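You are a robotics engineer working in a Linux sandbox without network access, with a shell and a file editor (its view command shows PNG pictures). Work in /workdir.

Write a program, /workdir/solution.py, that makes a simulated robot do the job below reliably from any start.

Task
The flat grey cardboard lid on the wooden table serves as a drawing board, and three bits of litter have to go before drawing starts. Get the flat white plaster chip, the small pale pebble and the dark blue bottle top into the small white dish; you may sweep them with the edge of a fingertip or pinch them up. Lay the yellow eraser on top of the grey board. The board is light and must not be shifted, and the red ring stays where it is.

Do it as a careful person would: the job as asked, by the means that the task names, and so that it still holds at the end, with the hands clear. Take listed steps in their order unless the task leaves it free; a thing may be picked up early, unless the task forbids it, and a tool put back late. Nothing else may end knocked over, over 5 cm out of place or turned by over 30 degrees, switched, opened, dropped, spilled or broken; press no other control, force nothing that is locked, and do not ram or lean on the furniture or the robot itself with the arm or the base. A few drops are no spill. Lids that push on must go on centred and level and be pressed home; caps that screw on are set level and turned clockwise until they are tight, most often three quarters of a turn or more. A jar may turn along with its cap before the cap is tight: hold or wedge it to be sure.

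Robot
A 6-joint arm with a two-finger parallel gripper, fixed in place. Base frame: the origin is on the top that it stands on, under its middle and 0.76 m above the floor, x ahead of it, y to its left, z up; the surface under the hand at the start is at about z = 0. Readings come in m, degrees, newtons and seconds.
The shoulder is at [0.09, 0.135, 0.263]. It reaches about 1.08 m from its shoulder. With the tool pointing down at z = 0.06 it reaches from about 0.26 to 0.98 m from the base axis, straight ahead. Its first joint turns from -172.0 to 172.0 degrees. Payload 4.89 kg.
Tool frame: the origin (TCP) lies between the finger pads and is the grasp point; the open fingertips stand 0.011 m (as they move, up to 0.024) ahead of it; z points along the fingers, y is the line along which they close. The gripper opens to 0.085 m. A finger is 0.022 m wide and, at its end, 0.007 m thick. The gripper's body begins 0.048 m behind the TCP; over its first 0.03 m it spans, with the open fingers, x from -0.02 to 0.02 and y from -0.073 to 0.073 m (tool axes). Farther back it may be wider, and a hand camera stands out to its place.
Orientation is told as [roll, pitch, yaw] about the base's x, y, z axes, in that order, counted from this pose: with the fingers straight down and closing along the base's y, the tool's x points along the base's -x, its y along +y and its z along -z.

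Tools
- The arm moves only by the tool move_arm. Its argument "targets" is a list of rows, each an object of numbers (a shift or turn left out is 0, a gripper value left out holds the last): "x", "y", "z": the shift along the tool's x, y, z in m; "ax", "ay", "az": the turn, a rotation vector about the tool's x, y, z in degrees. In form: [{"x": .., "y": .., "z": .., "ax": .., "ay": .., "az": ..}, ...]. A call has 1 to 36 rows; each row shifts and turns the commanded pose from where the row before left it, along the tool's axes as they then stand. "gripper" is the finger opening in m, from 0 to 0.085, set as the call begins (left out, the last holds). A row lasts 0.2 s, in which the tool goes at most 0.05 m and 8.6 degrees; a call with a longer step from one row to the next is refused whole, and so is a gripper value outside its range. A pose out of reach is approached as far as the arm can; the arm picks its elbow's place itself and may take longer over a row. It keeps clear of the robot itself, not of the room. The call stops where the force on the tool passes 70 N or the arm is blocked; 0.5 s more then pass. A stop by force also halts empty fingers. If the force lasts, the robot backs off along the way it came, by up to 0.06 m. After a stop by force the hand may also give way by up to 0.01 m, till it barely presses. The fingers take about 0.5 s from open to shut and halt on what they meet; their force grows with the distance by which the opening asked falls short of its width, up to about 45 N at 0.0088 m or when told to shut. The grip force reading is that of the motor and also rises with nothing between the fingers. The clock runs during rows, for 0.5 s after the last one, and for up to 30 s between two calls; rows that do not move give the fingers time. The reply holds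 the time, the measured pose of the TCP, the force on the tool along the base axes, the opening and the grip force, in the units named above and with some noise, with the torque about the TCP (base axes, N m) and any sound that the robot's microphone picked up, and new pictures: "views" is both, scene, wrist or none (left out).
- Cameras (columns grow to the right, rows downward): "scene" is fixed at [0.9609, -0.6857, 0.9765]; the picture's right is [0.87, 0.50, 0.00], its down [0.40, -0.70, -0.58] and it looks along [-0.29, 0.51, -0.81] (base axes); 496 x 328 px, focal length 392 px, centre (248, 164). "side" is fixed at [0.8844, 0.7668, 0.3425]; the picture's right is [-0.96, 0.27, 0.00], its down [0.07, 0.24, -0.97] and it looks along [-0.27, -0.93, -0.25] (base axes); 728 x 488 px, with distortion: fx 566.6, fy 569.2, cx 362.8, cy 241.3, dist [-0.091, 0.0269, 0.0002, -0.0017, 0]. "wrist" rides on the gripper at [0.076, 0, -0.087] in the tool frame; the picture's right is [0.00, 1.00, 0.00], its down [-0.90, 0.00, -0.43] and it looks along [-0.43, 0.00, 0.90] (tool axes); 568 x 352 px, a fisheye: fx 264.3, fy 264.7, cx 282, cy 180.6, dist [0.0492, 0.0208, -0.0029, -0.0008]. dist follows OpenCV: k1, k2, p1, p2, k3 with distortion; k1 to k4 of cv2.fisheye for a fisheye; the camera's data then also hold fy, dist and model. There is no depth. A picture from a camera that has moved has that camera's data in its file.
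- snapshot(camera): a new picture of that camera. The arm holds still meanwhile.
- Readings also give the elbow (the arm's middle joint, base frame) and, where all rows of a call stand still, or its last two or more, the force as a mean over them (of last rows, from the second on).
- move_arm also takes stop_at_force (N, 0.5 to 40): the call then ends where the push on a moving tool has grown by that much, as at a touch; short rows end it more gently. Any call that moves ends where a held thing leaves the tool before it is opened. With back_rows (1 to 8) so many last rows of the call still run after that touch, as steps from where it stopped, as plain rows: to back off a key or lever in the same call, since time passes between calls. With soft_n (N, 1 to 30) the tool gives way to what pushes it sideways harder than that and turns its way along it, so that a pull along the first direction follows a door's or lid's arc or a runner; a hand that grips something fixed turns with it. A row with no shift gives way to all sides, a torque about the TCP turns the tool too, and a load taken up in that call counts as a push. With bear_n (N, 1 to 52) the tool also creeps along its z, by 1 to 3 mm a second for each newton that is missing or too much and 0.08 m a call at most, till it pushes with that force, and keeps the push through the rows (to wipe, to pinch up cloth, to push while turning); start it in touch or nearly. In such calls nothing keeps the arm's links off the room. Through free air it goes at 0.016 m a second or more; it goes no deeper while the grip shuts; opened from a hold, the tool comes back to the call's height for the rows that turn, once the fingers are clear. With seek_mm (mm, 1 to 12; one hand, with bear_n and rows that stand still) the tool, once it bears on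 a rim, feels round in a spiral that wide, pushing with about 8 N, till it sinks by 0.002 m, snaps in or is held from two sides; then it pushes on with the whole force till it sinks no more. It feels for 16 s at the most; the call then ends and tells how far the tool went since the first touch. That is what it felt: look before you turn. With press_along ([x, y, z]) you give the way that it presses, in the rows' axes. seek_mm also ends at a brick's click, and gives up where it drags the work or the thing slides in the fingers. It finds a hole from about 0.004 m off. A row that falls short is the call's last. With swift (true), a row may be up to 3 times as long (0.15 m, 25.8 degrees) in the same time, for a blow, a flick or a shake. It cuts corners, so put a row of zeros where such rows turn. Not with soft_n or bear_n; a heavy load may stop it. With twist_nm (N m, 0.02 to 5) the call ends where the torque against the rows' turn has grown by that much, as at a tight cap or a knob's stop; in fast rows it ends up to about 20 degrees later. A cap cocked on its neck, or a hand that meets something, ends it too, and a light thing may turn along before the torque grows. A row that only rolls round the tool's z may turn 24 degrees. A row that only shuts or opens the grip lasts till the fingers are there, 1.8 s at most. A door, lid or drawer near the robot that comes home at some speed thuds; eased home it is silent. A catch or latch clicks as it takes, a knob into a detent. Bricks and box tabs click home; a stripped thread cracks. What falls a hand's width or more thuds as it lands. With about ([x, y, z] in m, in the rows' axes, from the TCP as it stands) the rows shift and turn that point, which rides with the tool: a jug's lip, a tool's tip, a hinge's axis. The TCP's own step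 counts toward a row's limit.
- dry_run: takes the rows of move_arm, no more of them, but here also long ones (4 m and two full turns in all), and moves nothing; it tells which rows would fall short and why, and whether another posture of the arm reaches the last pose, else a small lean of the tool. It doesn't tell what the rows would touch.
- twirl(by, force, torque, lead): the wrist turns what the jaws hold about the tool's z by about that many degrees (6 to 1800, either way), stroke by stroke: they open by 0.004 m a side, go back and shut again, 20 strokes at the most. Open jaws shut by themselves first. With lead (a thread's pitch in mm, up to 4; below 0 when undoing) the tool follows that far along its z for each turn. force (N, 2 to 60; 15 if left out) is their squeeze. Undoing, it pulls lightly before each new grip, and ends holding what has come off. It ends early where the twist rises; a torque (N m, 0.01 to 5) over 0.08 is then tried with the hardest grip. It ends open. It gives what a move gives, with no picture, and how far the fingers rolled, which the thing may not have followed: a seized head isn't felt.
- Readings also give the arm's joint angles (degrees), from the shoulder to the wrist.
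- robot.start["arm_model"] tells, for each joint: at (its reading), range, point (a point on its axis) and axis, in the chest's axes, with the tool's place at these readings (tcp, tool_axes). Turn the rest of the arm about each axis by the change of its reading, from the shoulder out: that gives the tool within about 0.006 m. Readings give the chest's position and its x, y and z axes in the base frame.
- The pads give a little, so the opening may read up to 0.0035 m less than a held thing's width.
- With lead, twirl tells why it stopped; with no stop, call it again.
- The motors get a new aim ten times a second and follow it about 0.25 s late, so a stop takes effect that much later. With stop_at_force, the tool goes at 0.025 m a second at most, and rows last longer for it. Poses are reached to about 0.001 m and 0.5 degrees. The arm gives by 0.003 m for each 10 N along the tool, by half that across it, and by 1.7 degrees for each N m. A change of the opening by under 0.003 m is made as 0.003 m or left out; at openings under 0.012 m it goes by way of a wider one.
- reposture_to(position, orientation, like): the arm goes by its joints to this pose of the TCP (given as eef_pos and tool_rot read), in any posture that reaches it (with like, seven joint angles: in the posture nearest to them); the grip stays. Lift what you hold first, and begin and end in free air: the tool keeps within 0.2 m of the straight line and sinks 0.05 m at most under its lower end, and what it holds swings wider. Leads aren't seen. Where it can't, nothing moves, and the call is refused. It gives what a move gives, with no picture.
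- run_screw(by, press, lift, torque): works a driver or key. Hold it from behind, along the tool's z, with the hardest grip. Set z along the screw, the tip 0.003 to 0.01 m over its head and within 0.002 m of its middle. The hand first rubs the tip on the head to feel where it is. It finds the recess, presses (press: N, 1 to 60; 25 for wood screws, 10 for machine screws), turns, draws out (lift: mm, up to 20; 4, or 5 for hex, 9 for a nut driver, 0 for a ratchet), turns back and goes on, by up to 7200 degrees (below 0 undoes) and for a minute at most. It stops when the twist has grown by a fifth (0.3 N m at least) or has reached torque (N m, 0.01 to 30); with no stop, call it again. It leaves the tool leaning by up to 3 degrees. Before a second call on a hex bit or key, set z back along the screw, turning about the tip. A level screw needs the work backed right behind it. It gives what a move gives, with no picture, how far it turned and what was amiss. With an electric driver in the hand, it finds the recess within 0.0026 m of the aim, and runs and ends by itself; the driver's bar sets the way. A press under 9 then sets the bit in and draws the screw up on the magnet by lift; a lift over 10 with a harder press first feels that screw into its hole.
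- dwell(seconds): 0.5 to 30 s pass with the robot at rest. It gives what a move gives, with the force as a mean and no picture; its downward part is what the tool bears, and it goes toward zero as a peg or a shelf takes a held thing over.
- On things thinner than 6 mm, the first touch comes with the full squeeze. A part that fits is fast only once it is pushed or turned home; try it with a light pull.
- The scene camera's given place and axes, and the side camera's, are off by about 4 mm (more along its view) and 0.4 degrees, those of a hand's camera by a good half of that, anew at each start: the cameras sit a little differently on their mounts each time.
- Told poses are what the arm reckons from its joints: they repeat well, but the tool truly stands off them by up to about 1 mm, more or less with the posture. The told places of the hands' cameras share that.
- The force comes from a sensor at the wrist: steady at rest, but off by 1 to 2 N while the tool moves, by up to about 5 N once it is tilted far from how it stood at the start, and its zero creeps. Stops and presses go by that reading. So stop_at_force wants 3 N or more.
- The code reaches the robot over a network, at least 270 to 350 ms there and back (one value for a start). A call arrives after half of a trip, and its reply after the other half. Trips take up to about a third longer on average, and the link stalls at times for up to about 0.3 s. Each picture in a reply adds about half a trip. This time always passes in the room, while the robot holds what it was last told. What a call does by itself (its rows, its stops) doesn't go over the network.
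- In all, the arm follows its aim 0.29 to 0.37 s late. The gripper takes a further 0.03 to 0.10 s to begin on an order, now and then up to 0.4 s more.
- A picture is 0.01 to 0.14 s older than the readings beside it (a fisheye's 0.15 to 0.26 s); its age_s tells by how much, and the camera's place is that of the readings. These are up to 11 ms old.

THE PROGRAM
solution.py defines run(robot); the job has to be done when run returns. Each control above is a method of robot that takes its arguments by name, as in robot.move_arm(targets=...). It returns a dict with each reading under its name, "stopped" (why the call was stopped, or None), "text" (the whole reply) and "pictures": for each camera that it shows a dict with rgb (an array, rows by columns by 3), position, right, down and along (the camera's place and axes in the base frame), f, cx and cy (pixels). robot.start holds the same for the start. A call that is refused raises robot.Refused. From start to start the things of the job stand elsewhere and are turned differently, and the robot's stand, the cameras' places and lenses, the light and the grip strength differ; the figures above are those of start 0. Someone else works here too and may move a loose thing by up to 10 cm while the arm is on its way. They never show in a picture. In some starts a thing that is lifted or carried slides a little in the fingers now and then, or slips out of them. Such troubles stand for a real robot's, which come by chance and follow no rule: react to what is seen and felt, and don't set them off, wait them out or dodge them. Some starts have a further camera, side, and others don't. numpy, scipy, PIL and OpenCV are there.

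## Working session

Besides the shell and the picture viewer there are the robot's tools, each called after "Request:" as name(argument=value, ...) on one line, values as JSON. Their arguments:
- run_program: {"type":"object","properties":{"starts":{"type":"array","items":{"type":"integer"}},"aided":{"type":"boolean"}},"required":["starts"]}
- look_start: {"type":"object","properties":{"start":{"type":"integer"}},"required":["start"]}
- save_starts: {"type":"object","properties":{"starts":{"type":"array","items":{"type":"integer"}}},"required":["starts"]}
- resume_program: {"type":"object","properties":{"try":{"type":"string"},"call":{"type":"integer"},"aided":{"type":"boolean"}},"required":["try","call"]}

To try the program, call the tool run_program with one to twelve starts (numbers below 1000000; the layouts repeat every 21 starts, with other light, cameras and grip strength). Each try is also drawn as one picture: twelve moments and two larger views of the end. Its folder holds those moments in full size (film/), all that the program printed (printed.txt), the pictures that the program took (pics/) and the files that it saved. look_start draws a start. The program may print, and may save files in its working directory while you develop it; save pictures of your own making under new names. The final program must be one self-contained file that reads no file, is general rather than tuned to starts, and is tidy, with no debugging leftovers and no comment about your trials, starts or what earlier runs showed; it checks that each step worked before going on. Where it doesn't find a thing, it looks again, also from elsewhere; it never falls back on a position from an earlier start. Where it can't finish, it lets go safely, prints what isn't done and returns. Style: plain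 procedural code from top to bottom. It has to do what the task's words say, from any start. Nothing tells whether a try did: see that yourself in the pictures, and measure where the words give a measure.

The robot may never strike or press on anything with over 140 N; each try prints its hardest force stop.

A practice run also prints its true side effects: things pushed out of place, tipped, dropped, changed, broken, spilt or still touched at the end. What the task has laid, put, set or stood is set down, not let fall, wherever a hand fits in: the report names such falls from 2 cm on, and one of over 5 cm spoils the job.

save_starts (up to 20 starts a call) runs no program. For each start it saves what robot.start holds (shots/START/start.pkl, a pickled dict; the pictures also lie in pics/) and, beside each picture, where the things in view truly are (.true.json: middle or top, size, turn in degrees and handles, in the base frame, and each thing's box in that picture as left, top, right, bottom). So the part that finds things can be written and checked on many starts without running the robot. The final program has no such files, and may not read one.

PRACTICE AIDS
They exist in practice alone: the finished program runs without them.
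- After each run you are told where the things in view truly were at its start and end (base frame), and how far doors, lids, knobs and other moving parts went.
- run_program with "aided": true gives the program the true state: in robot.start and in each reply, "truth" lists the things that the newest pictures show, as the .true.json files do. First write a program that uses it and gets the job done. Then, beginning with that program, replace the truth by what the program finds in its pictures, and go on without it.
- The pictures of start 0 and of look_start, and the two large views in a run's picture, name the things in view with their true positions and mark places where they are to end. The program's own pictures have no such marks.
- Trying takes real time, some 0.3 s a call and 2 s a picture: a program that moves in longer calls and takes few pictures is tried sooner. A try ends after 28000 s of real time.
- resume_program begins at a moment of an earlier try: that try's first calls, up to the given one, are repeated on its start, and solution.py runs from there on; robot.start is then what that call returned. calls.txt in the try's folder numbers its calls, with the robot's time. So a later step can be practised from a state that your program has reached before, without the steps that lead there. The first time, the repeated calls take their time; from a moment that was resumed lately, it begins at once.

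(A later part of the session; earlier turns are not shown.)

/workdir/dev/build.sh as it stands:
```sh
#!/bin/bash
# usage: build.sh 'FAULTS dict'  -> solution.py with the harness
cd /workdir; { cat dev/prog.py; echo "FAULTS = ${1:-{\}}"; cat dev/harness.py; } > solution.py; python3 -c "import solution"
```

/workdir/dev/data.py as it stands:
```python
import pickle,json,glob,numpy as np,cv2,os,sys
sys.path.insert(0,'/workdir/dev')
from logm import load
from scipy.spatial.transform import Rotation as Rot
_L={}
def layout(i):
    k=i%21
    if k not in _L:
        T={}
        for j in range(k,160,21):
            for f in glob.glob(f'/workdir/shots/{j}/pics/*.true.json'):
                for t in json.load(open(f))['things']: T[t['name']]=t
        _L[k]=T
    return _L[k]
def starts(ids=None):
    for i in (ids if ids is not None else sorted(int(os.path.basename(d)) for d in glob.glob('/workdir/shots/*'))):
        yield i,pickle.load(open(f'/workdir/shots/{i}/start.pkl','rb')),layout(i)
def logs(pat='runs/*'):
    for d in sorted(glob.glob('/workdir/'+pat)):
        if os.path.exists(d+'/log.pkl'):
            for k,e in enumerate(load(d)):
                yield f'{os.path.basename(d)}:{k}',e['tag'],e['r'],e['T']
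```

View /workdir/runs/024_start64004/film.png

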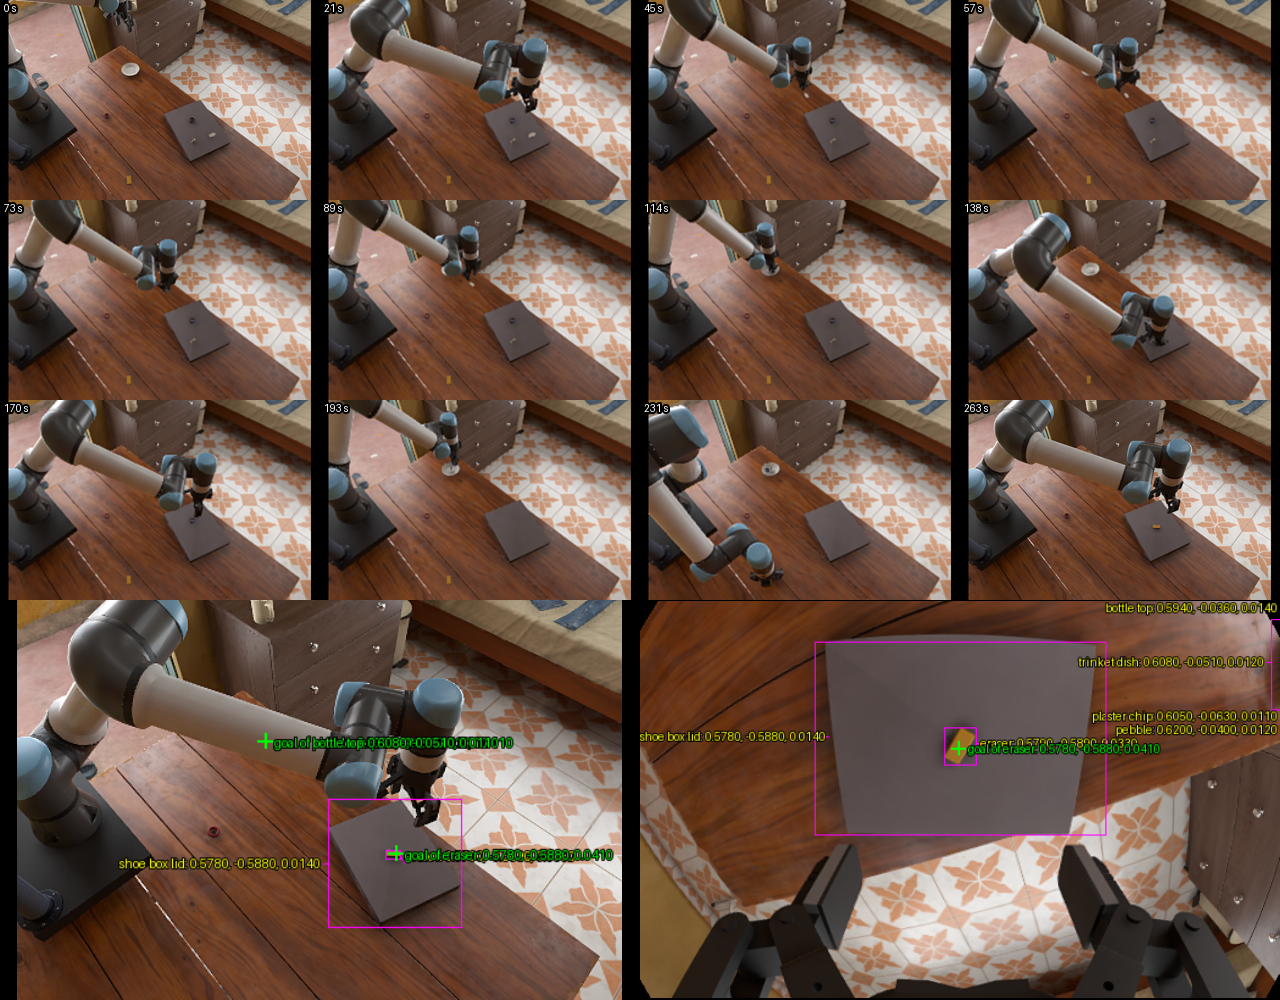

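```bash
cd /workdir && python - <<'E'
import glob,cv2,numpy as np
fs=sorted(glob.glob('runs/024_start64004/pics/*_wrist.png'))[5:17]
ims=[]
for f in fs:
    im=cv2.imread(f); cv2.putText(im,f[-13:-4],(40,22),0,0.7,(0,255,0),2); ims.append(im)
cv2.imwrite('dev/m2.png',np.vstack([np.hstack(ims[k:k+3]) for k in range(0,12,3)]))
E
sed -n 14,62p runs/024_start64004/calls.txt | tr '\n' ';'
```

```text
14 26.0 s snapshot;15 28.1 s move_arm;16 30.2 s move_arm;17 35.7 s move_arm;18 36.9 s move_arm;19 39.1 s move_arm;20 40.7 s move_arm;21 44.6 s move_arm;22 46.0 s move_arm;23 47.4 s move_arm;24 49.9 s move_arm;25 50.2 s snapshot;26 52.9 s move_arm;27 53.1 s snapshot;28 57.3 s move_arm;29 57.6 s snapshot;30 59.8 s move_arm;31 62.4 s move_arm;32 67.8 s move_arm;33 69.0 s move_arm;34 70.6 s move_arm;35 72.8 s move_arm;36 75.4 s move_arm;37 76.8 s move_arm;38 78.2 s move_arm;39 80.6 s move_arm;40 81.0 s snapshot;41 83.6 s move_arm;42 83.9 s snapshot;43 86.5 s move_arm;44 86.8 s snapshot;45 89.0 s move_arm;46 91.6 s move_arm;47 97.0 s move_arm;48 98.2 s move_arm;49 99.6 s move_arm;50 101.8 s move_arm;51 105.4 s move_arm;52 105.7 s snapshot;53 107.5 s move_arm;54 109.5 s move_arm;55 114.2 s move_arm;56 115.4 s move_arm;57 117.3 s move_arm;58 119.5 s move_arm;59 120.9 s move_arm;60 121.2 s snapshot;61 125.6 s move_arm;62 125.9 s snapshot;
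```

View /workdir/dev/m2.png

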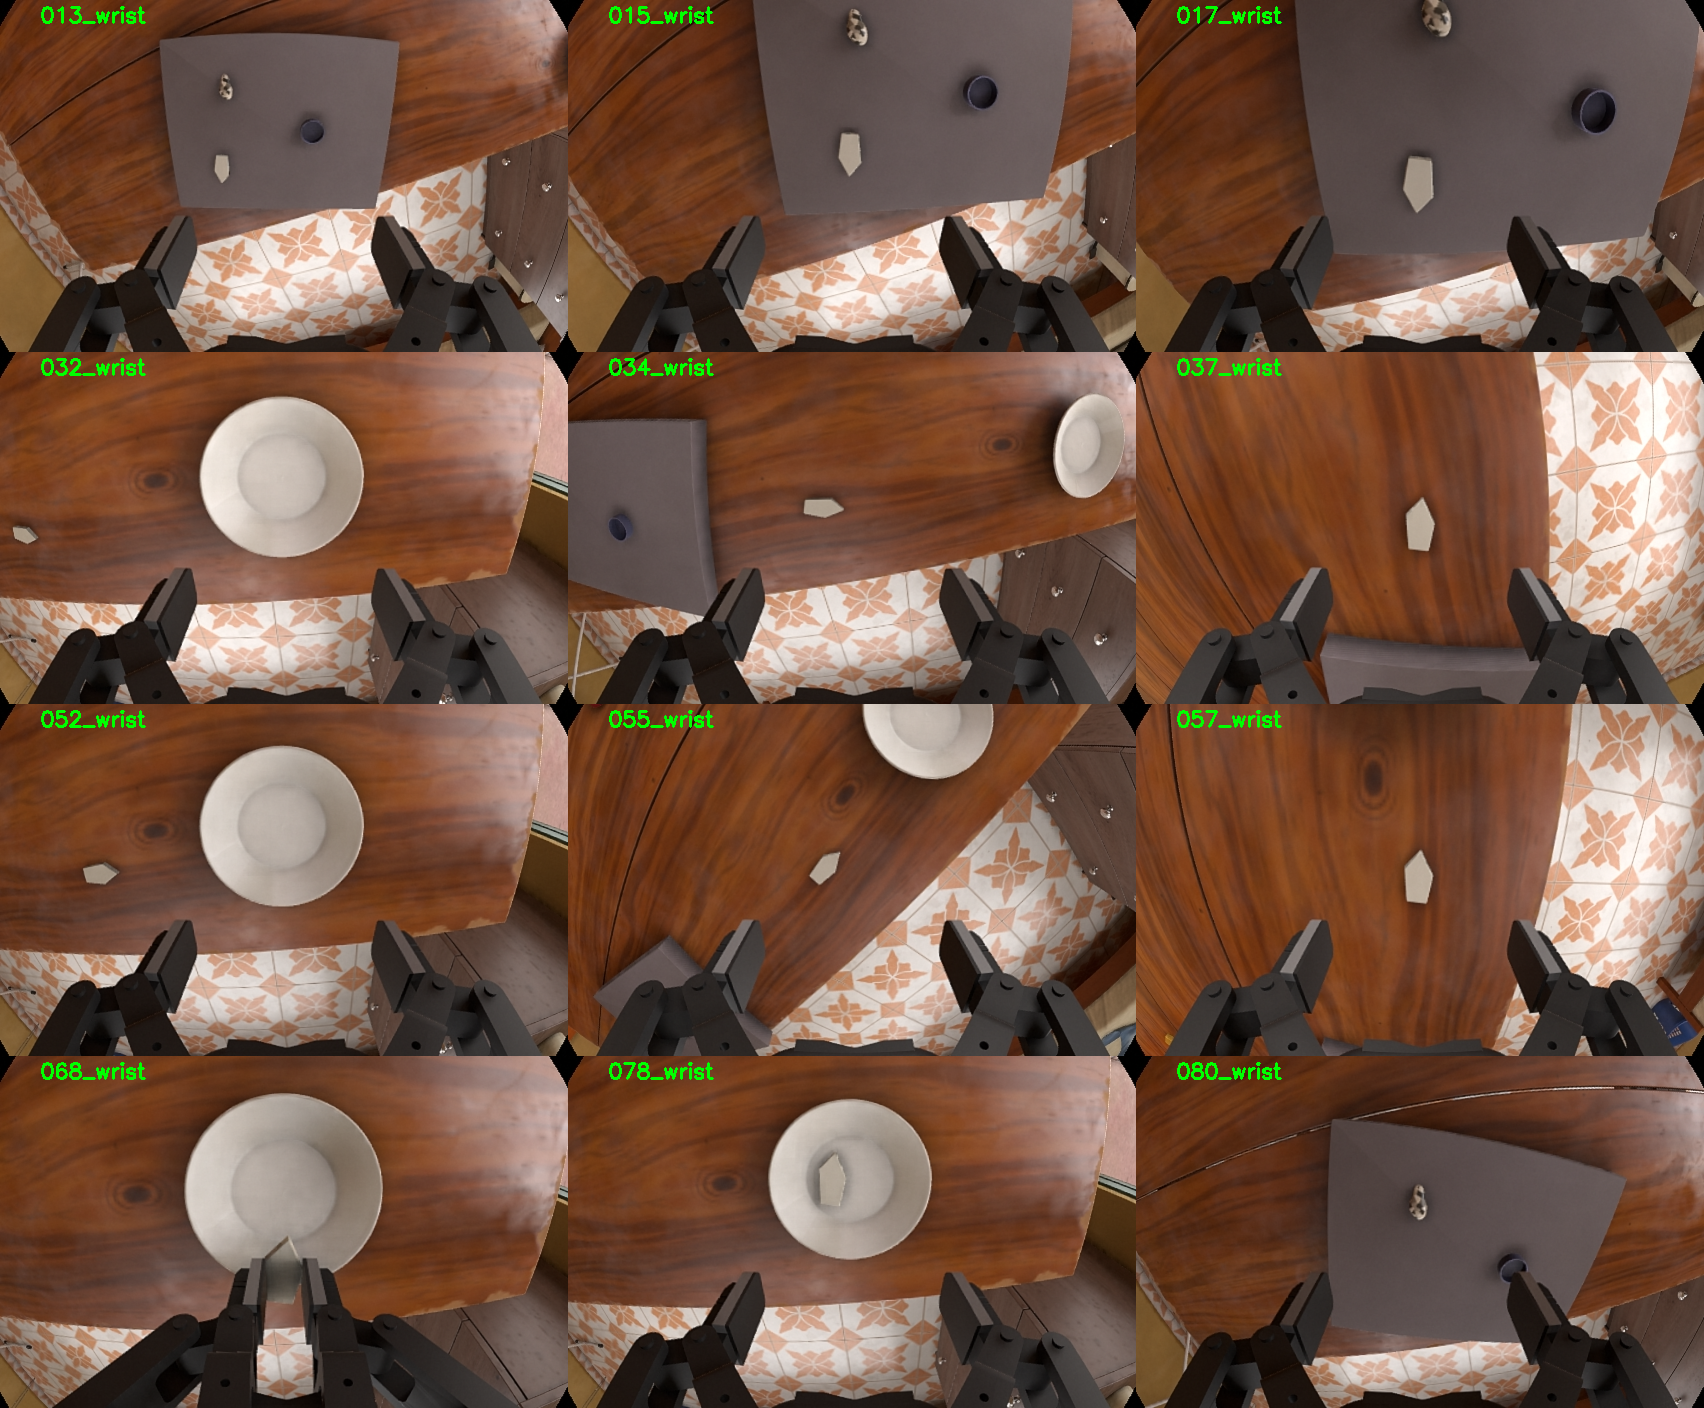

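```bash
cd /workdir && cp solution.py dev/final_candidate.py && dev/build.sh "{CHIP:0.5,PEBBLE:0.35,CAP:0.55,ERASER:0.4,'A':1}" && tail -3 solution.py | cut -c1-100
```

```text
        d = _shift(_H['faults']['D'][LITTER.index(job['load']['kind'])]); job['known'][DISH] = {**jo
        return job, spot + d, yaw, ground
for _n, _h in (('clear_away', _hA), ('lay_eraser', _hA), ('clear_away', _hE), ('pick_up', _hB), ('pu
```

Request:
run_program(starts=[8400,8401,8402,8404,8407,8409,8411,8413,8416,8419], aided=true)

```text
start 8400: the program ran to its end; ended at 487 s after 247 calls; force stops 0; side effects: none; picture: runs/026_start8400/film.png
truly, at the start (base frame, m): plaster chip middle [0.834, 0.067, 0.031], turned 76.0 degrees; trinket dish middle [0.388, -0.142, 0.012], turned -163.0 degrees; pebble middle [0.93, 0.031, 0.032], turned 76.0 degrees; bottle top middle [0.856, -0.052, 0.034], turned 76.0 degrees; eraser middle [0.662, -0.502, 0.005], turned 34.0 degrees; shoe box lid middle [0.866, -0.013, 0.014], turned 76.0 degrees; curtain ring middle [0.488, -0.29, 0.005], turned 180.0 degrees
truly, at the end (base frame, m): plaster chip middle [0.632, -0.028, 0.009], turned 171.0 degrees; trinket dish middle [0.388, -0.142, 0.012], turned -163.0 degrees; pebble middle [0.404, -0.132, 0.012], turned 113.0 degrees; bottle top middle [0.373, -0.13, 0.014], turned 34.0 degrees; eraser middle [0.867, -0.013, 0.033], turned 89.0 degrees; shoe box lid middle [0.866, -0.013, 0.014], turned 76.0 degrees
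The plaster chip slipped out of the fingers.
The pebble slipped out of the fingers.
The bottle top slipped out of the fingers.
The eraser slipped out of the fingers.
Not done: the plaster chip is not seen in the dish.
t 486.9 calls 247 cpu 30

start 8401: the program ran to its end; ended at 306 s after 159 calls; force stops 0; side effects: none; picture: runs/026_start8401/film.png
truly, at the start (base frame, m): plaster chip middle [0.508, -0.268, 0.031], turned 33.0 degrees; trinket dish middle [0.909, -0.258, 0.012], turned -115.0 degrees; pebble middle [0.553, -0.36, 0.032], turned 33.0 degrees; bottle top middle [0.442, -0.371, 0.034], turned 33.0 degrees; eraser middle [0.509, 0.117, 0.005], turned 127.0 degrees; shoe box lid middle [0.476, -0.349, 0.014], turned 33.0 degrees; curtain ring middle [0.65, 0.047, 0.005], turned 0.0 degrees
truly, at the end (base frame, m): plaster chip middle [0.904, -0.271, 0.011], turned 72.0 degrees; trinket dish middle [0.909, -0.258, 0.012], turned -115.0 degrees; pebble middle [0.923, -0.253, 0.012], turned 120.0 degrees; bottle top middle [0.898, -0.243, 0.014], turned 21.0 degrees; eraser middle [0.476, -0.352, 0.033], turned 50.0 degrees; shoe box lid middle [0.476, -0.349, 0.014], turned 33.0 degrees
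The plaster chip slipped out of the fingers.
The pebble slipped out of the fingers.
The bottle top slipped out of the fingers.
The eraser slipped out of the fingers.
Done: the litter is in the dish and the eraser lies on the board.
t 306.3 calls 159 cpu 11

start 8402: the program ran to its end; ended at 304 s after 159 calls; force stops 0; side effects: none; picture: runs/026_start8402/film.png
truly, at the start (base frame, m): plaster chip middle [0.477, -0.516, 0.031], turned 56.0 degrees; trinket dish middle [0.487, -0.229, 0.012], turned 100.0 degrees; pebble middle [0.555, -0.583, 0.032], turned 56.0 degrees; bottle top middle [0.457, -0.636, 0.034], turned 56.0 degrees; eraser middle [0.217, -0.812, 0.005], turned -40.0 degrees; shoe box lid middle [0.479, -0.603, 0.014], turned 56.0 degrees; curtain ring middle [0.26, -0.417, 0.005], turned 90.0 degrees
truly, at the end (base frame, m): plaster chip middle [0.483, -0.243, 0.011], turned 61.0 degrees; trinket dish middle [0.487, -0.229, 0.012], turned 100.0 degrees; pebble middle [0.502, -0.222, 0.012], turned -47.0 degrees; bottle top middle [0.48, -0.219, 0.022], turned -137.0 degrees; eraser middle [0.478, -0.604, 0.033], turned 35.0 degrees; shoe box lid middle [0.479, -0.603, 0.014], turned 56.0 degrees; curtain ring middle [0.26, -0.417, 0.005], turned 90.0 degrees
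The plaster chip slipped out of the fingers.
The pebble slipped out of the fingers.
The bottle top slipped out of the fingers.
The eraser slipped out of the fingers.
Done: the litter is in the dish and the eraser lies on the board.
t 303.7 calls 159 cpu 12

start 8404: the program ran to its end; ended at 493 s after 248 calls; force stops 0; side effects: none; picture: runs/026_start8404/film.png
truly, at the start (base frame, m): plaster chip middle [0.337, -0.234, 0.031], turned 92.0 degrees; trinket dish middle [0.759, -0.572, 0.012], turned -101.0 degrees; pebble middle [0.439, -0.243, 0.032], turned 92.0 degrees; bottle top middle [0.391, -0.343, 0.034], turned 92.0 degrees; eraser middle [0.748, -0.083, 0.005], turned 84.0 degrees; shoe box lid middle [0.39, -0.303, 0.014], turned 92.0 degrees; curtain ring middle [0.698, -0.287, 0.005], turned -45.0 degrees
truly, at the end (base frame, m): plaster chip middle [0.545, -0.421, 0.009], turned 55.0 degrees; trinket dish middle [0.759, -0.572, 0.012], turned -101.0 degrees; pebble middle [0.776, -0.569, 0.012], turned 115.0 degrees; bottle top middle [0.755, -0.553, 0.014], turned 71.0 degrees; eraser middle [0.388, -0.301, 0.033], turned 47.0 degrees; shoe box lid middle [0.39, -0.303, 0.014], turned 92.0 degrees; curtain ring middle [0.698, -0.287, 0.005], turned -45.0 degrees
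The plaster chip slipped out of the fingers.
The pebble slipped out of the fingers.
The bottle top slipped out of the fingers.
The eraser slipped out of the fingers.
Not done: the plaster chip is not seen in the dish.
t 493.3 calls 248 cpu 30

start 8407: the program ran to its end; ended at 656 s after 311 calls; force stops 0; side effects: none; picture: runs/026_start8407/film.png
truly, at the start (base frame, m): plaster chip middle [0.562, -0.174, 0.031], turned -45.0 degrees; trinket dish middle [0.432, -0.415, 0.012], turned -77.0 degrees; pebble middle [0.482, -0.238, 0.032], turned -45.0 degrees; bottle top middle [0.448, -0.131, 0.034], turned -45.0 degrees; eraser middle [0.564, 0.036, 0.005], turned 159.0 degrees; shoe box lid middle [0.477, -0.16, 0.014], turned -45.0 degrees; curtain ring middle [0.717, -0.131, 0.005], turned -45.0 degrees
truly, at the end (base frame, m): plaster chip middle [0.509, -0.308, 0.031], turned -95.0 degrees; trinket dish middle [0.432, -0.415, 0.012], turned -77.0 degrees; pebble middle [0.472, -0.292, 0.032], turned -23.0 degrees; bottle top middle [0.43, -0.39, 0.022], turned -171.0 degrees; eraser middle [0.472, -0.158, 0.033], turned 159.0 degrees; shoe box lid middle [0.477, -0.16, 0.014], turned -45.0 degrees; curtain ring middle [0.717, -0.131, 0.005], turned -45.0 degrees
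The plaster chip slipped out of the fingers.
The pebble slipped out of the fingers.
The bottle top slipped out of the fingers.
The eraser slipped out of the fingers.
Not done: the plaster chip is not seen in the dish.
Not done: the pebble is not seen in the dish.
t 655.5 calls 311 cpu 44

start 8409: the program ran to its end; ended at 323 s after 161 calls; force stops 0; side effects: none; picture: runs/026_start8409/film.png
truly, at the start (base frame, m): plaster chip middle [0.544, -0.448, 0.031], turned -36.0 degrees; trinket dish middle [0.792, -0.448, 0.012], turned 168.0 degrees; pebble middle [0.475, -0.524, 0.032], turned -36.0 degrees; bottle top middle [0.425, -0.425, 0.034], turned -36.0 degrees; eraser middle [0.712, -0.182, 0.005], turned 56.0 degrees; shoe box lid middle [0.457, -0.448, 0.014], turned -36.0 degrees; curtain ring middle [0.65, -0.083, 0.005], turned 0.0 degrees
truly, at the end (base frame, m): plaster chip middle [0.784, -0.46, 0.011], turned 58.0 degrees; trinket dish middle [0.792, -0.448, 0.012], turned 168.0 degrees; pebble middle [0.81, -0.444, 0.012], turned 105.0 degrees; bottle top middle [0.786, -0.43, 0.014], turned -56.0 degrees; eraser middle [0.455, -0.444, 0.037], turned -84.0 degrees; shoe box lid middle [0.457, -0.448, 0.014], turned -36.0 degrees
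The plaster chip slipped out of the fingers.
The pebble slipped out of the fingers.
The bottle top slipped out of the fingers.
The eraser slipped out of the fingers.
Done: the litter is in the dish and the eraser lies on the board.
t 322.9 calls 161 cpu 12

start 8411: the program ran to its end; ended at 303 s after 159 calls; force stops 0; side effects: none; picture: runs/026_start8411/film.png
truly, at the start (base frame, m): plaster chip middle [0.417, -0.059, 0.031], turned 168.0 degrees; trinket dish middle [0.773, 0.008, 0.012], turned -138.0 degrees; pebble middle [0.449, 0.038, 0.032], turned 168.0 degrees; bottle top middle [0.535, -0.032, 0.034], turned 168.0 degrees; eraser middle [0.499, 0.339, 0.005], turned 57.0 degrees; shoe box lid middle [0.496, -0.024, 0.014], turned 168.0 degrees; curtain ring middle [0.476, 0.29, 0.005], turned 0.0 degrees
truly, at the end (base frame, m): plaster chip middle [0.772, -0.007, 0.011], turned 88.0 degrees; trinket dish middle [0.773, 0.008, 0.012], turned -138.0 degrees; pebble middle [0.781, 0.019, 0.012], turned -43.0 degrees; bottle top middle [0.758, 0.018, 0.014], turned 147.0 degrees; eraser middle [0.492, -0.023, 0.033], turned -93.0 degrees; shoe box lid middle [0.496, -0.024, 0.014], turned 168.0 degrees; curtain ring middle [0.476, 0.29, 0.005], turned 0.0 degrees
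The plaster chip slipped out of the fingers.
The pebble slipped out of the fingers.
The bottle top slipped out of the fingers.
The eraser slipped out of the fingers.
Done: the litter is in the dish and the eraser lies on the board.
t 303.0 calls 159 cpu 11

start 8413: the program ran to its end; ended at 320 s after 159 calls; force stops 0; side effects: none; picture: runs/026_start8413/film.png
truly, at the start (base frame, m): plaster chip middle [0.676, -0.637, 0.031], turned -76.0 degrees; trinket dish middle [0.715, -0.194, 0.012], turned 27.0 degrees; pebble middle [0.574, -0.651, 0.032], turned -76.0 degrees; bottle top middle [0.6, -0.542, 0.034], turned -76.0 degrees; eraser middle [0.264, -0.572, 0.005], turned 123.0 degrees; shoe box lid middle [0.61, -0.581, 0.014], turned -76.0 degrees
truly, at the end (base frame, m): plaster chip middle [0.712, -0.205, 0.011], turned 73.0 degrees; trinket dish middle [0.715, -0.194, 0.012], turned 27.0 degrees; pebble middle [0.73, -0.186, 0.012], turned -54.0 degrees; bottle top middle [0.703, -0.178, 0.014], turned -85.0 degrees; eraser middle [0.611, -0.579, 0.033], turned 44.0 degrees; shoe box lid middle [0.61, -0.581, 0.014], turned -76.0 degrees; curtain ring middle [0.36, -0.384, 0.005], turned 90.0 degrees
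The plaster chip slipped out of the fingers.
The pebble slipped out of the fingers.
The bottle top slipped out of the fingers.
The eraser slipped out of the fingers.
Done: the litter is in the dish and the eraser lies on the board.
t 320.3 calls 159 cpu 11

start 8416: the program ran to its end; ended at 313 s after 159 calls; force stops 0; side effects: none; picture: runs/026_start8416/film.png
truly, at the start (base frame, m): plaster chip middle [0.323, -0.447, 0.031], turned 23.0 degrees; trinket dish middle [0.706, -0.583, 0.012], turned -143.0 degrees; pebble middle [0.352, -0.545, 0.032], turned 23.0 degrees; bottle top middle [0.241, -0.537, 0.034], turned 23.0 degrees; eraser middle [0.477, -0.222, 0.005], turned 31.0 degrees; shoe box lid middle [0.278, -0.521, 0.014], turned 23.0 degrees; curtain ring middle [0.55, -0.228, 0.005], turned 0.0 degrees
truly, at the end (base frame, m): plaster chip middle [0.697, -0.591, 0.011], turned 47.0 degrees; trinket dish middle [0.706, -0.583, 0.012], turned -143.0 degrees; pebble middle [0.723, -0.581, 0.012], turned -76.0 degrees; bottle top middle [0.703, -0.563, 0.014], turned 16.0 degrees; eraser middle [0.279, -0.519, 0.033], turned 23.0 degrees; shoe box lid middle [0.278, -0.521, 0.014], turned 23.0 degrees
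The plaster chip slipped out of the fingers.
The pebble slipped out of the fingers.
The bottle top slipped out of the fingers.
The eraser slipped out of the fingers.
Done: the litter is in the dish and the eraser lies on the board.
t 312.7 calls 159 cpu 11

start 8419: the program ran to its end; ended at 332 s after 161 calls; force stops 0; side effects: none; picture: runs/026_start8419/film.png
truly, at the start (base frame, m): plaster chip middle [0.412, -0.299, 0.031], turned -56.0 degrees; trinket dish middle [0.675, -0.691, 0.012], turned -128.0 degrees; pebble middle [0.321, -0.347, 0.032], turned -56.0 degrees; bottle top middle [0.308, -0.236, 0.034], turned -56.0 degrees; eraser middle [0.43, -0.078, 0.005], turned 66.0 degrees; shoe box lid middle [0.33, -0.269, 0.014], turned -56.0 degrees; curtain ring middle [0.733, -0.322, 0.005], turned -45.0 degrees
truly, at the end (base frame, m): plaster chip middle [0.671, -0.706, 0.011], turned -140.0 degrees; trinket dish middle [0.675, -0.691, 0.012], turned -129.0 degrees; pebble middle [0.691, -0.692, 0.012], turned 110.0 degrees; bottle top middle [0.674, -0.673, 0.014], turned -81.0 degrees; eraser middle [0.327, -0.266, 0.037], turned 146.0 degrees; shoe box lid middle [0.33, -0.269, 0.014], turned -56.0 degrees
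The plaster chip slipped out of the fingers.
The pebble slipped out of the fingers.
The bottle top slipped out of the fingers.
The eraser slipped out of the fingers.
Done: the litter is in the dish and the eraser lies on the board.
t 331.7 calls 161 cpu 12
```

```bash
cd /workdir && cp dev/final_candidate.py solution.py && cmp solution.py dev/prog.py && echo restored
```

```text
restored
```

```bash
cd /workdir && for s in 8400 8404 8407; do echo == $s; grep -v ' \. ' runs/026_start$s/dbg.txt | sed -n '/INJECTED DROP plaster/,$p' | head -48 | cut -c1-230; done
```

```text
== 8400
  44.2 #22        INJECTED DROP plaster chip
  48.8 #26        sightings -> [<dish [ 0.386 -0.142] a0 g0.0 110x110 s0.871 err [-1.9  0. ] 73deg>]
  48.8 #26      close_in -> <dish [ 0.386 -0.142] a0 g0.0 110x110 s0.871 err [-1.9  0. ] 73deg>
  48.8 #26    close_in  <plaster chip [ 0.59  -0.061] a-21 g0.0 39x19 s0.000 err [-42.2 -33.2] 78deg>
  51.6 #28      sightings -> [<plaster chip [ 0.633 -0.028] a171 g0.0 41x8 s0.163 err [1.3 0.1] -90deg>]
  54.0 #30      sightings -> []
  54.0 #30    look_into_dish  [plaster chip]
  54.0 #30      close_in  <dish [ 0.386 -0.142] a0 g0.0 110x110 s0.871 err [-1.9  0. ] 73deg>
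  56.9 #32        sightings -> [<dish [ 0.386 -0.142] a0 g0.0 110x110 s0.869 err [-1.9  0. ] 73deg>]
  56.9 #32      close_in -> <dish [ 0.386 -0.142] a0 g0.0 110x110 s0.869 err [-1.9  0. ] 73deg>
  56.9 #32      dish_contents -> []
  61.2 #34      sightings -> [<dish [ 0.386 -0.142] a0 g0.0 110x110 s0.851 err [-1.9  0. ] 73deg>]
  61.2 #34      dish_contents -> []
  68.1 #36      sightings -> [<dish [ 0.386 -0.142] a0 g0.0 110x110 s0.872 err [-1.9  0. ] 73deg>]
  68.1 #36      dish_contents -> []
  68.1 #36    look_into_dish -> set()
  68.1 #36    look_over_board 
  68.1 #36      close_in  <board [ 0.865 -0.013] a76 g0.0 275x220 s0.718 err [-1.5  0.2] 0deg>
  72.7 #38        sightings -> [<board [ 0.865 -0.013] a76 g0.0 275x220 s0.726 err [-1.5  0.2] 0deg>]
  72.7 #38      close_in -> <board [ 0.865 -0.013] a76 g0.0 275x220 s0.726 err [-1.5  0.2] 0deg>
  72.7 #38    look_over_board -> [<pebble [0.926 0.031] a179 g0.028 25x16 s0.846 err [-3.9  0.1] 13deg> <bottle top [ 0.854 -0.052] a139 g0.028 32x30 s0.998 err [-2. -0.] -27deg>]
  72.7 #38    close_in  <plaster chip [ 0.59  -0.061] a-21 g0.0 39x19 s0.000 err [-42.2 -33.2] 78deg>
  76.4 #40      sightings -> [<plaster chip [ 0.634 -0.028] a171 g0.0 41x9 s0.172 err [ 1.7 -0.3] -90deg>]
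  78.6 #42      sightings -> []
  78.6 #42    search  plaster chip
  81.0 #44      sightings -> [<plaster chip [ 0.633 -0.028] a172 g0.0 42x9 s0.180 err [0.7 0.4] -89deg>]
  85.4 #46      sightings -> [<plaster chip [ 0.63  -0.025] a172 g0.0 40x9 s0.203 err [-1.7  3.1] -89deg>]
  85.4 #46      close_in  <plaster chip [ 0.63  -0.025] a172 g0.0 40x9 s0.203 err [-1.7  3.1] -89deg>
  90.0 #48        sightings -> [<plaster chip [ 0.632 -0.029] a171 g0.0 41x7 s0.110 err [ 0.3 -0.6] -90deg>]
  91.9 #50        sightings -> []
  94.8 #52      sightings -> [<plaster chip [ 0.632 -0.029] a172 g0.0 41x8 s0.182 err [ 0.1 -0.6] -89deg>]
  94.8 #53      sightings -> []
  99.0 #55      sightings -> []
 103.4 #57      sightings -> [<plaster chip [ 0.629 -0.027] a171 g0.0 31x9 s0.261 err [-3.4  1.5] 90deg>]
 109.2 #59      sightings -> [<plaster chip [ 0.631 -0.03 ] a177 g0.0 35x11 s0.387 err [-1.3 -1.5] -84deg>]
 109.2 #60      sightings -> []
 114.5 #62      sightings -> []
 118.9 #64      sightings -> []
 124.7 #66      sightings -> [<plaster chip [ 0.626 -0.025] a177 g0.0 22x8 s0.121 err [-6.4  2.6] -84deg>]
 124.7 #67      sightings -> []
 128.7 #69      sightings -> [<plaster chip [ 0.635 -0.025] a175 g0.0 43x14 s0.389 err [2.9 3.2] -86deg>]
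 133.2 #71      sightings -> [<plaster chip [ 0.634 -0.021] a174 g0.0 39x10 s0.203 err [2.3 6.6] -87deg>]
 139.1 #73      sightings -> [<plaster chip [ 0.634 -0.025] a173 g0.0 42x10 s0.266 err [1.6 2.6] -88deg>]
 139.1 #74      sightings -> []
 139.1 #74  clear_away -> False
 139.1 #74  VIRTUAL ('A', 'pebble')
 139.1 #74  clear_away  pebble
 139.1 #74    close_in  <pebble [ 0.884 -0.06 ] a179 g0.028 25x16 s0.846 err [-45.6 -90.8] 13deg>
== 8404
  45.0 #22        INJECTED DROP plaster chip
  49.9 #26        sightings -> [<dish [ 0.761 -0.574] a0 g0.0 110x110 s0.844 err [ 1.5 -1.5] 11deg>]
  49.9 #26      close_in -> <dish [ 0.761 -0.574] a0 g0.0 110x110 s0.844 err [ 1.5 -1.5] 11deg>
  49.9 #26    close_in  <plaster chip [ 0.59  -0.437] a-21 g0.0 39x19 s0.000 err [ 45.3 -15.9] 14deg>
  52.7 #28      sightings -> [<plaster chip [ 0.547 -0.423] a54 g0.0 41x8 s0.129 err [ 2.1 -1.6] 89deg>]
  56.5 #30      sightings -> []
  56.5 #30    look_into_dish  [plaster chip]
  56.5 #30      close_in  <dish [ 0.761 -0.574] a0 g0.0 110x110 s0.844 err [ 1.5 -1.5] 11deg>
  60.6 #32        sightings -> [<dish [ 0.759 -0.573] a0 g0.0 110x110 s0.814 err [-0.5 -0.5] 11deg>]
  60.6 #32      close_in -> <dish [ 0.759 -0.573] a0 g0.0 110x110 s0.814 err [-0.5 -0.5] 11deg>
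  60.6 #32      dish_contents -> []
  64.9 #34      sightings -> [<dish [ 0.759 -0.573] a0 g0.0 110x110 s0.857 err [-0.5 -0.5] 11deg>]
  64.9 #34      dish_contents -> []
  71.7 #36      sightings -> [<dish [ 0.76  -0.573] a0 g0.0 110x110 s0.843 err [ 0.5 -0.5] 11deg>]
  71.7 #36      dish_contents -> []
  71.7 #36    look_into_dish -> set()
  71.7 #36    look_over_board 
  71.7 #36      close_in  <board [ 0.389 -0.303] a92 g0.0 275x220 s0.773 err [-0.7  0.5] -0deg>
  77.2 #38        sightings -> [<board [ 0.389 -0.303] a92 g0.0 275x220 s0.799 err [-0.7  0.5] -0deg>]
  77.2 #38      close_in -> <board [ 0.389 -0.303] a92 g0.0 275x220 s0.799 err [-0.7  0.5] -0deg>
  77.2 #38    look_over_board -> [<pebble [ 0.439 -0.244] a-171 g0.028 26x16 s0.922 err [-0.2 -0.6] 7deg> <bottle top [ 0.392 -0.344] a169 g0.028 33x30 s0.993 err [ 1.1 -0.8] -13deg>]
  77.2 #38    close_in  <plaster chip [ 0.59  -0.437] a-21 g0.0 39x19 s0.000 err [ 45.3 -15.9] 14deg>
  80.5 #40      sightings -> [<plaster chip [ 0.547 -0.422] a54 g0.0 41x8 s0.146 err [ 2.1 -1.5] 89deg>]
  84.2 #42      sightings -> []
  84.2 #42    search  plaster chip
  88.5 #44      sightings -> [<plaster chip [ 0.547 -0.423] a54 g0.0 41x9 s0.191 err [ 2.  -1.8] 89deg>]
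  92.8 #46      sightings -> [<plaster chip [ 0.547 -0.42 ] a54 g0.0 42x10 s0.239 err [1.8 1. ] 89deg>]
  92.8 #46      close_in  <plaster chip [ 0.547 -0.42 ] a54 g0.0 42x10 s0.239 err [1.8 1. ] 89deg>
  95.1 #48        sightings -> [<plaster chip [ 0.548 -0.42 ] a54 g0.0 42x7 s0.106 err [2.9 0.7] 89deg>]
  97.0 #50        sightings -> []
 102.4 #52      sightings -> [<plaster chip [ 0.545 -0.424] a54 g0.0 41x8 s0.174 err [ 0.  -2.7] 89deg>]
 102.4 #53      sightings -> [<plaster chip [ 0.558 -0.424] a51 g0.0 44x12 s0.358 err [12.8 -3.4] 86deg>]
 106.2 #55      sightings -> []
 110.5 #57      sightings -> [<plaster chip [ 0.552 -0.425] a52 g0.0 41x10 s0.265 err [ 6.6 -3.5] 87deg>]
 116.1 #59      sightings -> [<plaster chip [ 0.285 -0.445] a94 g0.028 41x16 s0.306 err [-259.8  -24.1] -51deg>]
 116.1 #60      sightings -> [<plaster chip [ 0.558 -0.424] a51 g0.0 44x12 s0.370 err [12.8 -3.4] 86deg>]
 121.1 #62      sightings -> []
 125.4 #64      sightings -> [<plaster chip [ 0.545 -0.417] a55 g0.0 42x21 s1.000 err [0.4 3.7] 90deg>]
 131.1 #66      sightings -> []
 131.1 #67      sightings -> [<plaster chip [ 0.557 -0.424] a51 g0.0 44x12 s0.377 err [12.5 -3.4] 86deg>]
 135.7 #69      sightings -> [<plaster chip [ 0.547 -0.427] a53 g0.0 40x10 s0.304 err [ 2.  -5.8] 88deg>]
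 140.0 #71      sightings -> []
 145.7 #73      sightings -> [<plaster chip [ 0.546 -0.428] a53 g0.0 40x11 s0.334 err [ 1.2 -7.4] 88deg>]
 145.7 #74      sightings -> [<plaster chip [ 0.558 -0.424] a51 g0.0 44x12 s0.369 err [12.6 -3.4] 86deg>]
 145.7 #74  clear_away -> False
 145.7 #74  VIRTUAL ('A', 'pebble')
 145.7 #74  clear_away  pebble
 145.7 #74    close_in  <pebble [ 0.356 -0.3  ] a-171 g0.028 26x16 s0.922 err [-83.1 -56.5] 7deg>
== 8407
  45.2 #22        INJECTED DROP plaster chip
  50.0 #26        sightings -> [<dish [ 0.432 -0.416] a0 g0.0 110x110 s0.904 err [-0.3 -0.8] -13deg>]
  50.0 #26      close_in -> <dish [ 0.432 -0.416] a0 g0.0 110x110 s0.904 err [-0.3 -0.8] -13deg>
  50.0 #26    close_in  <plaster chip [ 0.49  -0.345] a-15 g0.0 39x19 s0.000 err [-18.7 -37.3] -10deg>
  52.6 #28      sightings -> [<plaster chip [ 0.507 -0.308] a176 g0.028 40x20 s0.991 err [-1.8 -0.1] 1deg>]
  54.6 #30      sightings -> []
  54.6 #30    look_into_dish  [plaster chip]
  54.6 #30      close_in  <dish [ 0.432 -0.416] a0 g0.0 110x110 s0.904 err [-0.3 -0.8] -13deg>
  57.6 #32        sightings -> [<dish [ 0.432 -0.416] a0 g0.0 110x110 s0.906 err [-0.3 -0.8] -13deg>]
  57.6 #32      close_in -> <dish [ 0.432 -0.416] a0 g0.0 110x110 s0.906 err [-0.3 -0.8] -13deg>
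  57.6 #32      dish_contents -> []
  61.9 #34      sightings -> [<dish [ 0.432 -0.416] a0 g0.0 110x110 s0.913 err [-0.3 -0.8] -13deg>]
  61.9 #34      dish_contents -> []
  68.9 #36      sightings -> [<dish [ 0.433 -0.417] a0 g0.0 110x110 s0.894 err [ 0.7 -1.8] -13deg>]
  68.9 #36      dish_contents -> []
  68.9 #36    look_into_dish -> set()
  68.9 #36    look_over_board 
  68.9 #36      close_in  <board [ 0.475 -0.16 ] a135 g0.0 275x220 s0.759 err [-2.1 -0.4] 0deg>
  76.0 #38        sightings -> [<board [ 0.475 -0.16 ] a135 g0.0 275x220 s0.782 err [-2.1 -0.4] 0deg>]
  76.0 #38      close_in -> <board [ 0.475 -0.16 ] a135 g0.0 275x220 s0.782 err [-2.1 -0.4] 0deg>
  76.0 #38    look_over_board -> [<bottle top [ 0.448 -0.131] a87 g0.028 33x31 s0.982 err [-0.5 -0.4] 42deg> <pebble [ 0.482 -0.239] a53 g0.028 30x16 s0.992 err [-0.3 -1.3] 8deg>]
  76.0 #38    close_in  <plaster chip [ 0.49  -0.345] a-15 g0.0 39x19 s0.000 err [-18.7 -37.3] -10deg>
  79.9 #40      sightings -> [<plaster chip [ 0.51  -0.307] a180 g0.028 40x21 s0.402 err [1.2 1.1] 5deg>]
  82.1 #42      sightings -> []
  82.1 #42    search  plaster chip
  84.8 #44      sightings -> [<plaster chip [ 0.508 -0.308] a178 g0.028 40x21 s0.990 err [-1.   0.4] 3deg>]
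  89.3 #46      sightings -> [<plaster chip [ 0.507 -0.309] a176 g0.028 40x21 s0.996 err [-1.8 -0.8] 1deg>]
  89.3 #46      close_in  <plaster chip [ 0.507 -0.309] a176 g0.028 40x21 s0.996 err [-1.8 -0.8] 1deg>
  92.7 #48        sightings -> []
  96.7 #50      sightings -> []
  96.7 #51      sightings -> [<plaster chip [ 0.502 -0.307] a178 g0.028 41x21 s0.924 err [-6.9  1.1] 3deg>]
 101.1 #53      sightings -> [<plaster chip [ 0.507 -0.311] a176 g0.028 40x21 s0.962 err [-2.2 -2.5] 1deg>]
 105.5 #55      sightings -> [<plaster chip [ 0.507 -0.311] a173 g0.028 39x21 s0.975 err [-2.3 -3.3] -2deg>]
 111.4 #57      sightings -> [<plaster chip [ 0.508 -0.311] a177 g0.028 39x20 s0.949 err [-1.1 -3.2] 2deg>]
 111.4 #58      sightings -> [<plaster chip [ 0.502 -0.307] a177 g0.028 42x21 s0.923 err [-6.8  1.1] 2deg>]
 115.4 #60      sightings -> [<plaster chip [ 0.508 -0.307] a178 g0.028 40x22 s0.993 err [-1.   0.7] 3deg>]
 119.8 #62      sightings -> [<plaster chip [ 0.508 -0.307] a175 g0.028 40x22 s0.998 err [-0.8  0.5] -0deg>]
 125.6 #64      sightings -> []
 125.6 #65      sightings -> [<plaster chip [ 0.502 -0.307] a179 g0.028 40x21 s0.768 err [-7.2  1.2] 4deg>]
 130.9 #67      sightings -> []
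 135.4 #69      sightings -> []
 141.1 #71      sightings -> []
 141.1 #72      sightings -> []
 141.1 #72  clear_away -> False
 141.1 #72  VIRTUAL ('A', 'pebble')
 141.1 #72  clear_away  pebble
 141.1 #72    close_in  <pebble [ 0.475 -0.14 ] a53 g0.028 30x16 s0.992 err [-6.6 98.5] 8deg>
 146.3 #74      sightings -> [<pebble [ 0.483 -0.241] a56 g0.028 28x16 s0.959 err [ 0.8 -2.9] 11deg>]
```

```bash
cd /workdir/dev && grep -v ' \. ' ../runs/026_start8407/dbg.txt | sed -n '/INJECTED DROP pebble/,$p' | head -12 | cut -c1-200;  python t_case.py 026_8400:28 026_8400:30 026_8404:30 026_8407:28 026_8407:30 026_8407:40 026_8407:42 026_8407:48
```

```text
 165.9 #84        INJECTED DROP pebble
 170.8 #88        sightings -> [<dish [ 0.432 -0.416] a0 g0.0 110x110 s0.906 err [-0.3 -0.8] -13deg>]
 170.8 #88      close_in -> <dish [ 0.432 -0.416] a0 g0.0 110x110 s0.906 err [-0.3 -0.8] -13deg>
 170.8 #88    close_in  <pebble [ 0.468 -0.329] a-90 g0.0 30x16 s0.000 err [ -4.1 -37.5] 23deg>
 173.8 #90      sightings -> []
 173.8 #90    look_into_dish  [pebble]
 173.8 #90      close_in  <dish [ 0.432 -0.416] a0 g0.0 110x110 s0.906 err [-0.3 -0.8] -13deg>
 176.6 #92        sightings -> [<dish [ 0.432 -0.416] a0 g0.0 110x110 s0.907 err [-0.3 -0.8] -13deg>]
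 176.6 #92      close_in -> <dish [ 0.432 -0.416] a0 g0.0 110x110 s0.907 err [-0.3 -0.8] -13deg>
 176.6 #92      dish_contents -> []
 181.0 #94      sightings -> [<dish [ 0.432 -0.417] a0 g0.0 110x110 s0.907 err [-0.3 -1.8] -13deg>]
 181.0 #94      dish_contents -> []
026_8400:28 clear_away plaster chip/close_in plaster chip [0.632, -0.028, 0.009] 90 [0.997 0.993 0.994] out 0.11342037151458816
     pebble [ 0.633 -0.028] 0.0 0.042 0.008 0.32
026_8400:30 clear_away plaster chip/close_in plaster chip [0.632, -0.028, 0.009] 90 [0.997 0.993 0.994] out 0.11342037151458816
026_8404:30 clear_away plaster chip/close_in plaster chip [0.545, -0.421, 0.009] 90 [0.834 0.863 0.882] out 0.04078743757706475
026_8407:28 clear_away plaster chip/close_in plaster chip [0.509, -0.308, 0.031] 0 [0.872 0.82  0.792] out -0.010220779386421464
     plaster chip [ 0.507 -0.308] 0.028 0.041 0.02 0.97
     pebble [ 0.479 -0.242] 0.028 0.021 0.012 0.45
026_8407:30 clear_away plaster chip/close_in plaster chip [0.509, -0.308, 0.031] 0 [0.872 0.82  0.792] out -0.010220779386421464
     pebble [ 0.483 -0.235] 0.028 0.033 0.016 0.98
026_8407:40 clear_away plaster chip/close_in plaster chip [0.509, -0.308, 0.031] 0 [0.875 0.823 0.793] out -0.010220779386421464
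     pebble [ 0.479 -0.243] 0.028 0.02 0.012 0.37
026_8407:42 clear_away plaster chip/close_in plaster chip [0.509, -0.308, 0.031] 0 [0.875 0.823 0.793] out -0.010220779386421464
     pebble [ 0.483 -0.235] 0.028 0.033 0.016 0.99
026_8407:48 clear_away plaster chip/search plaster chip/close_in plaster chip [0.509, -0.308, 0.031] 0 [0.875 0.823 0.793] out -0.010220779386421464
     pebble [ 0.482 -0.236] 0.028 0.032 0.016 0.99
```

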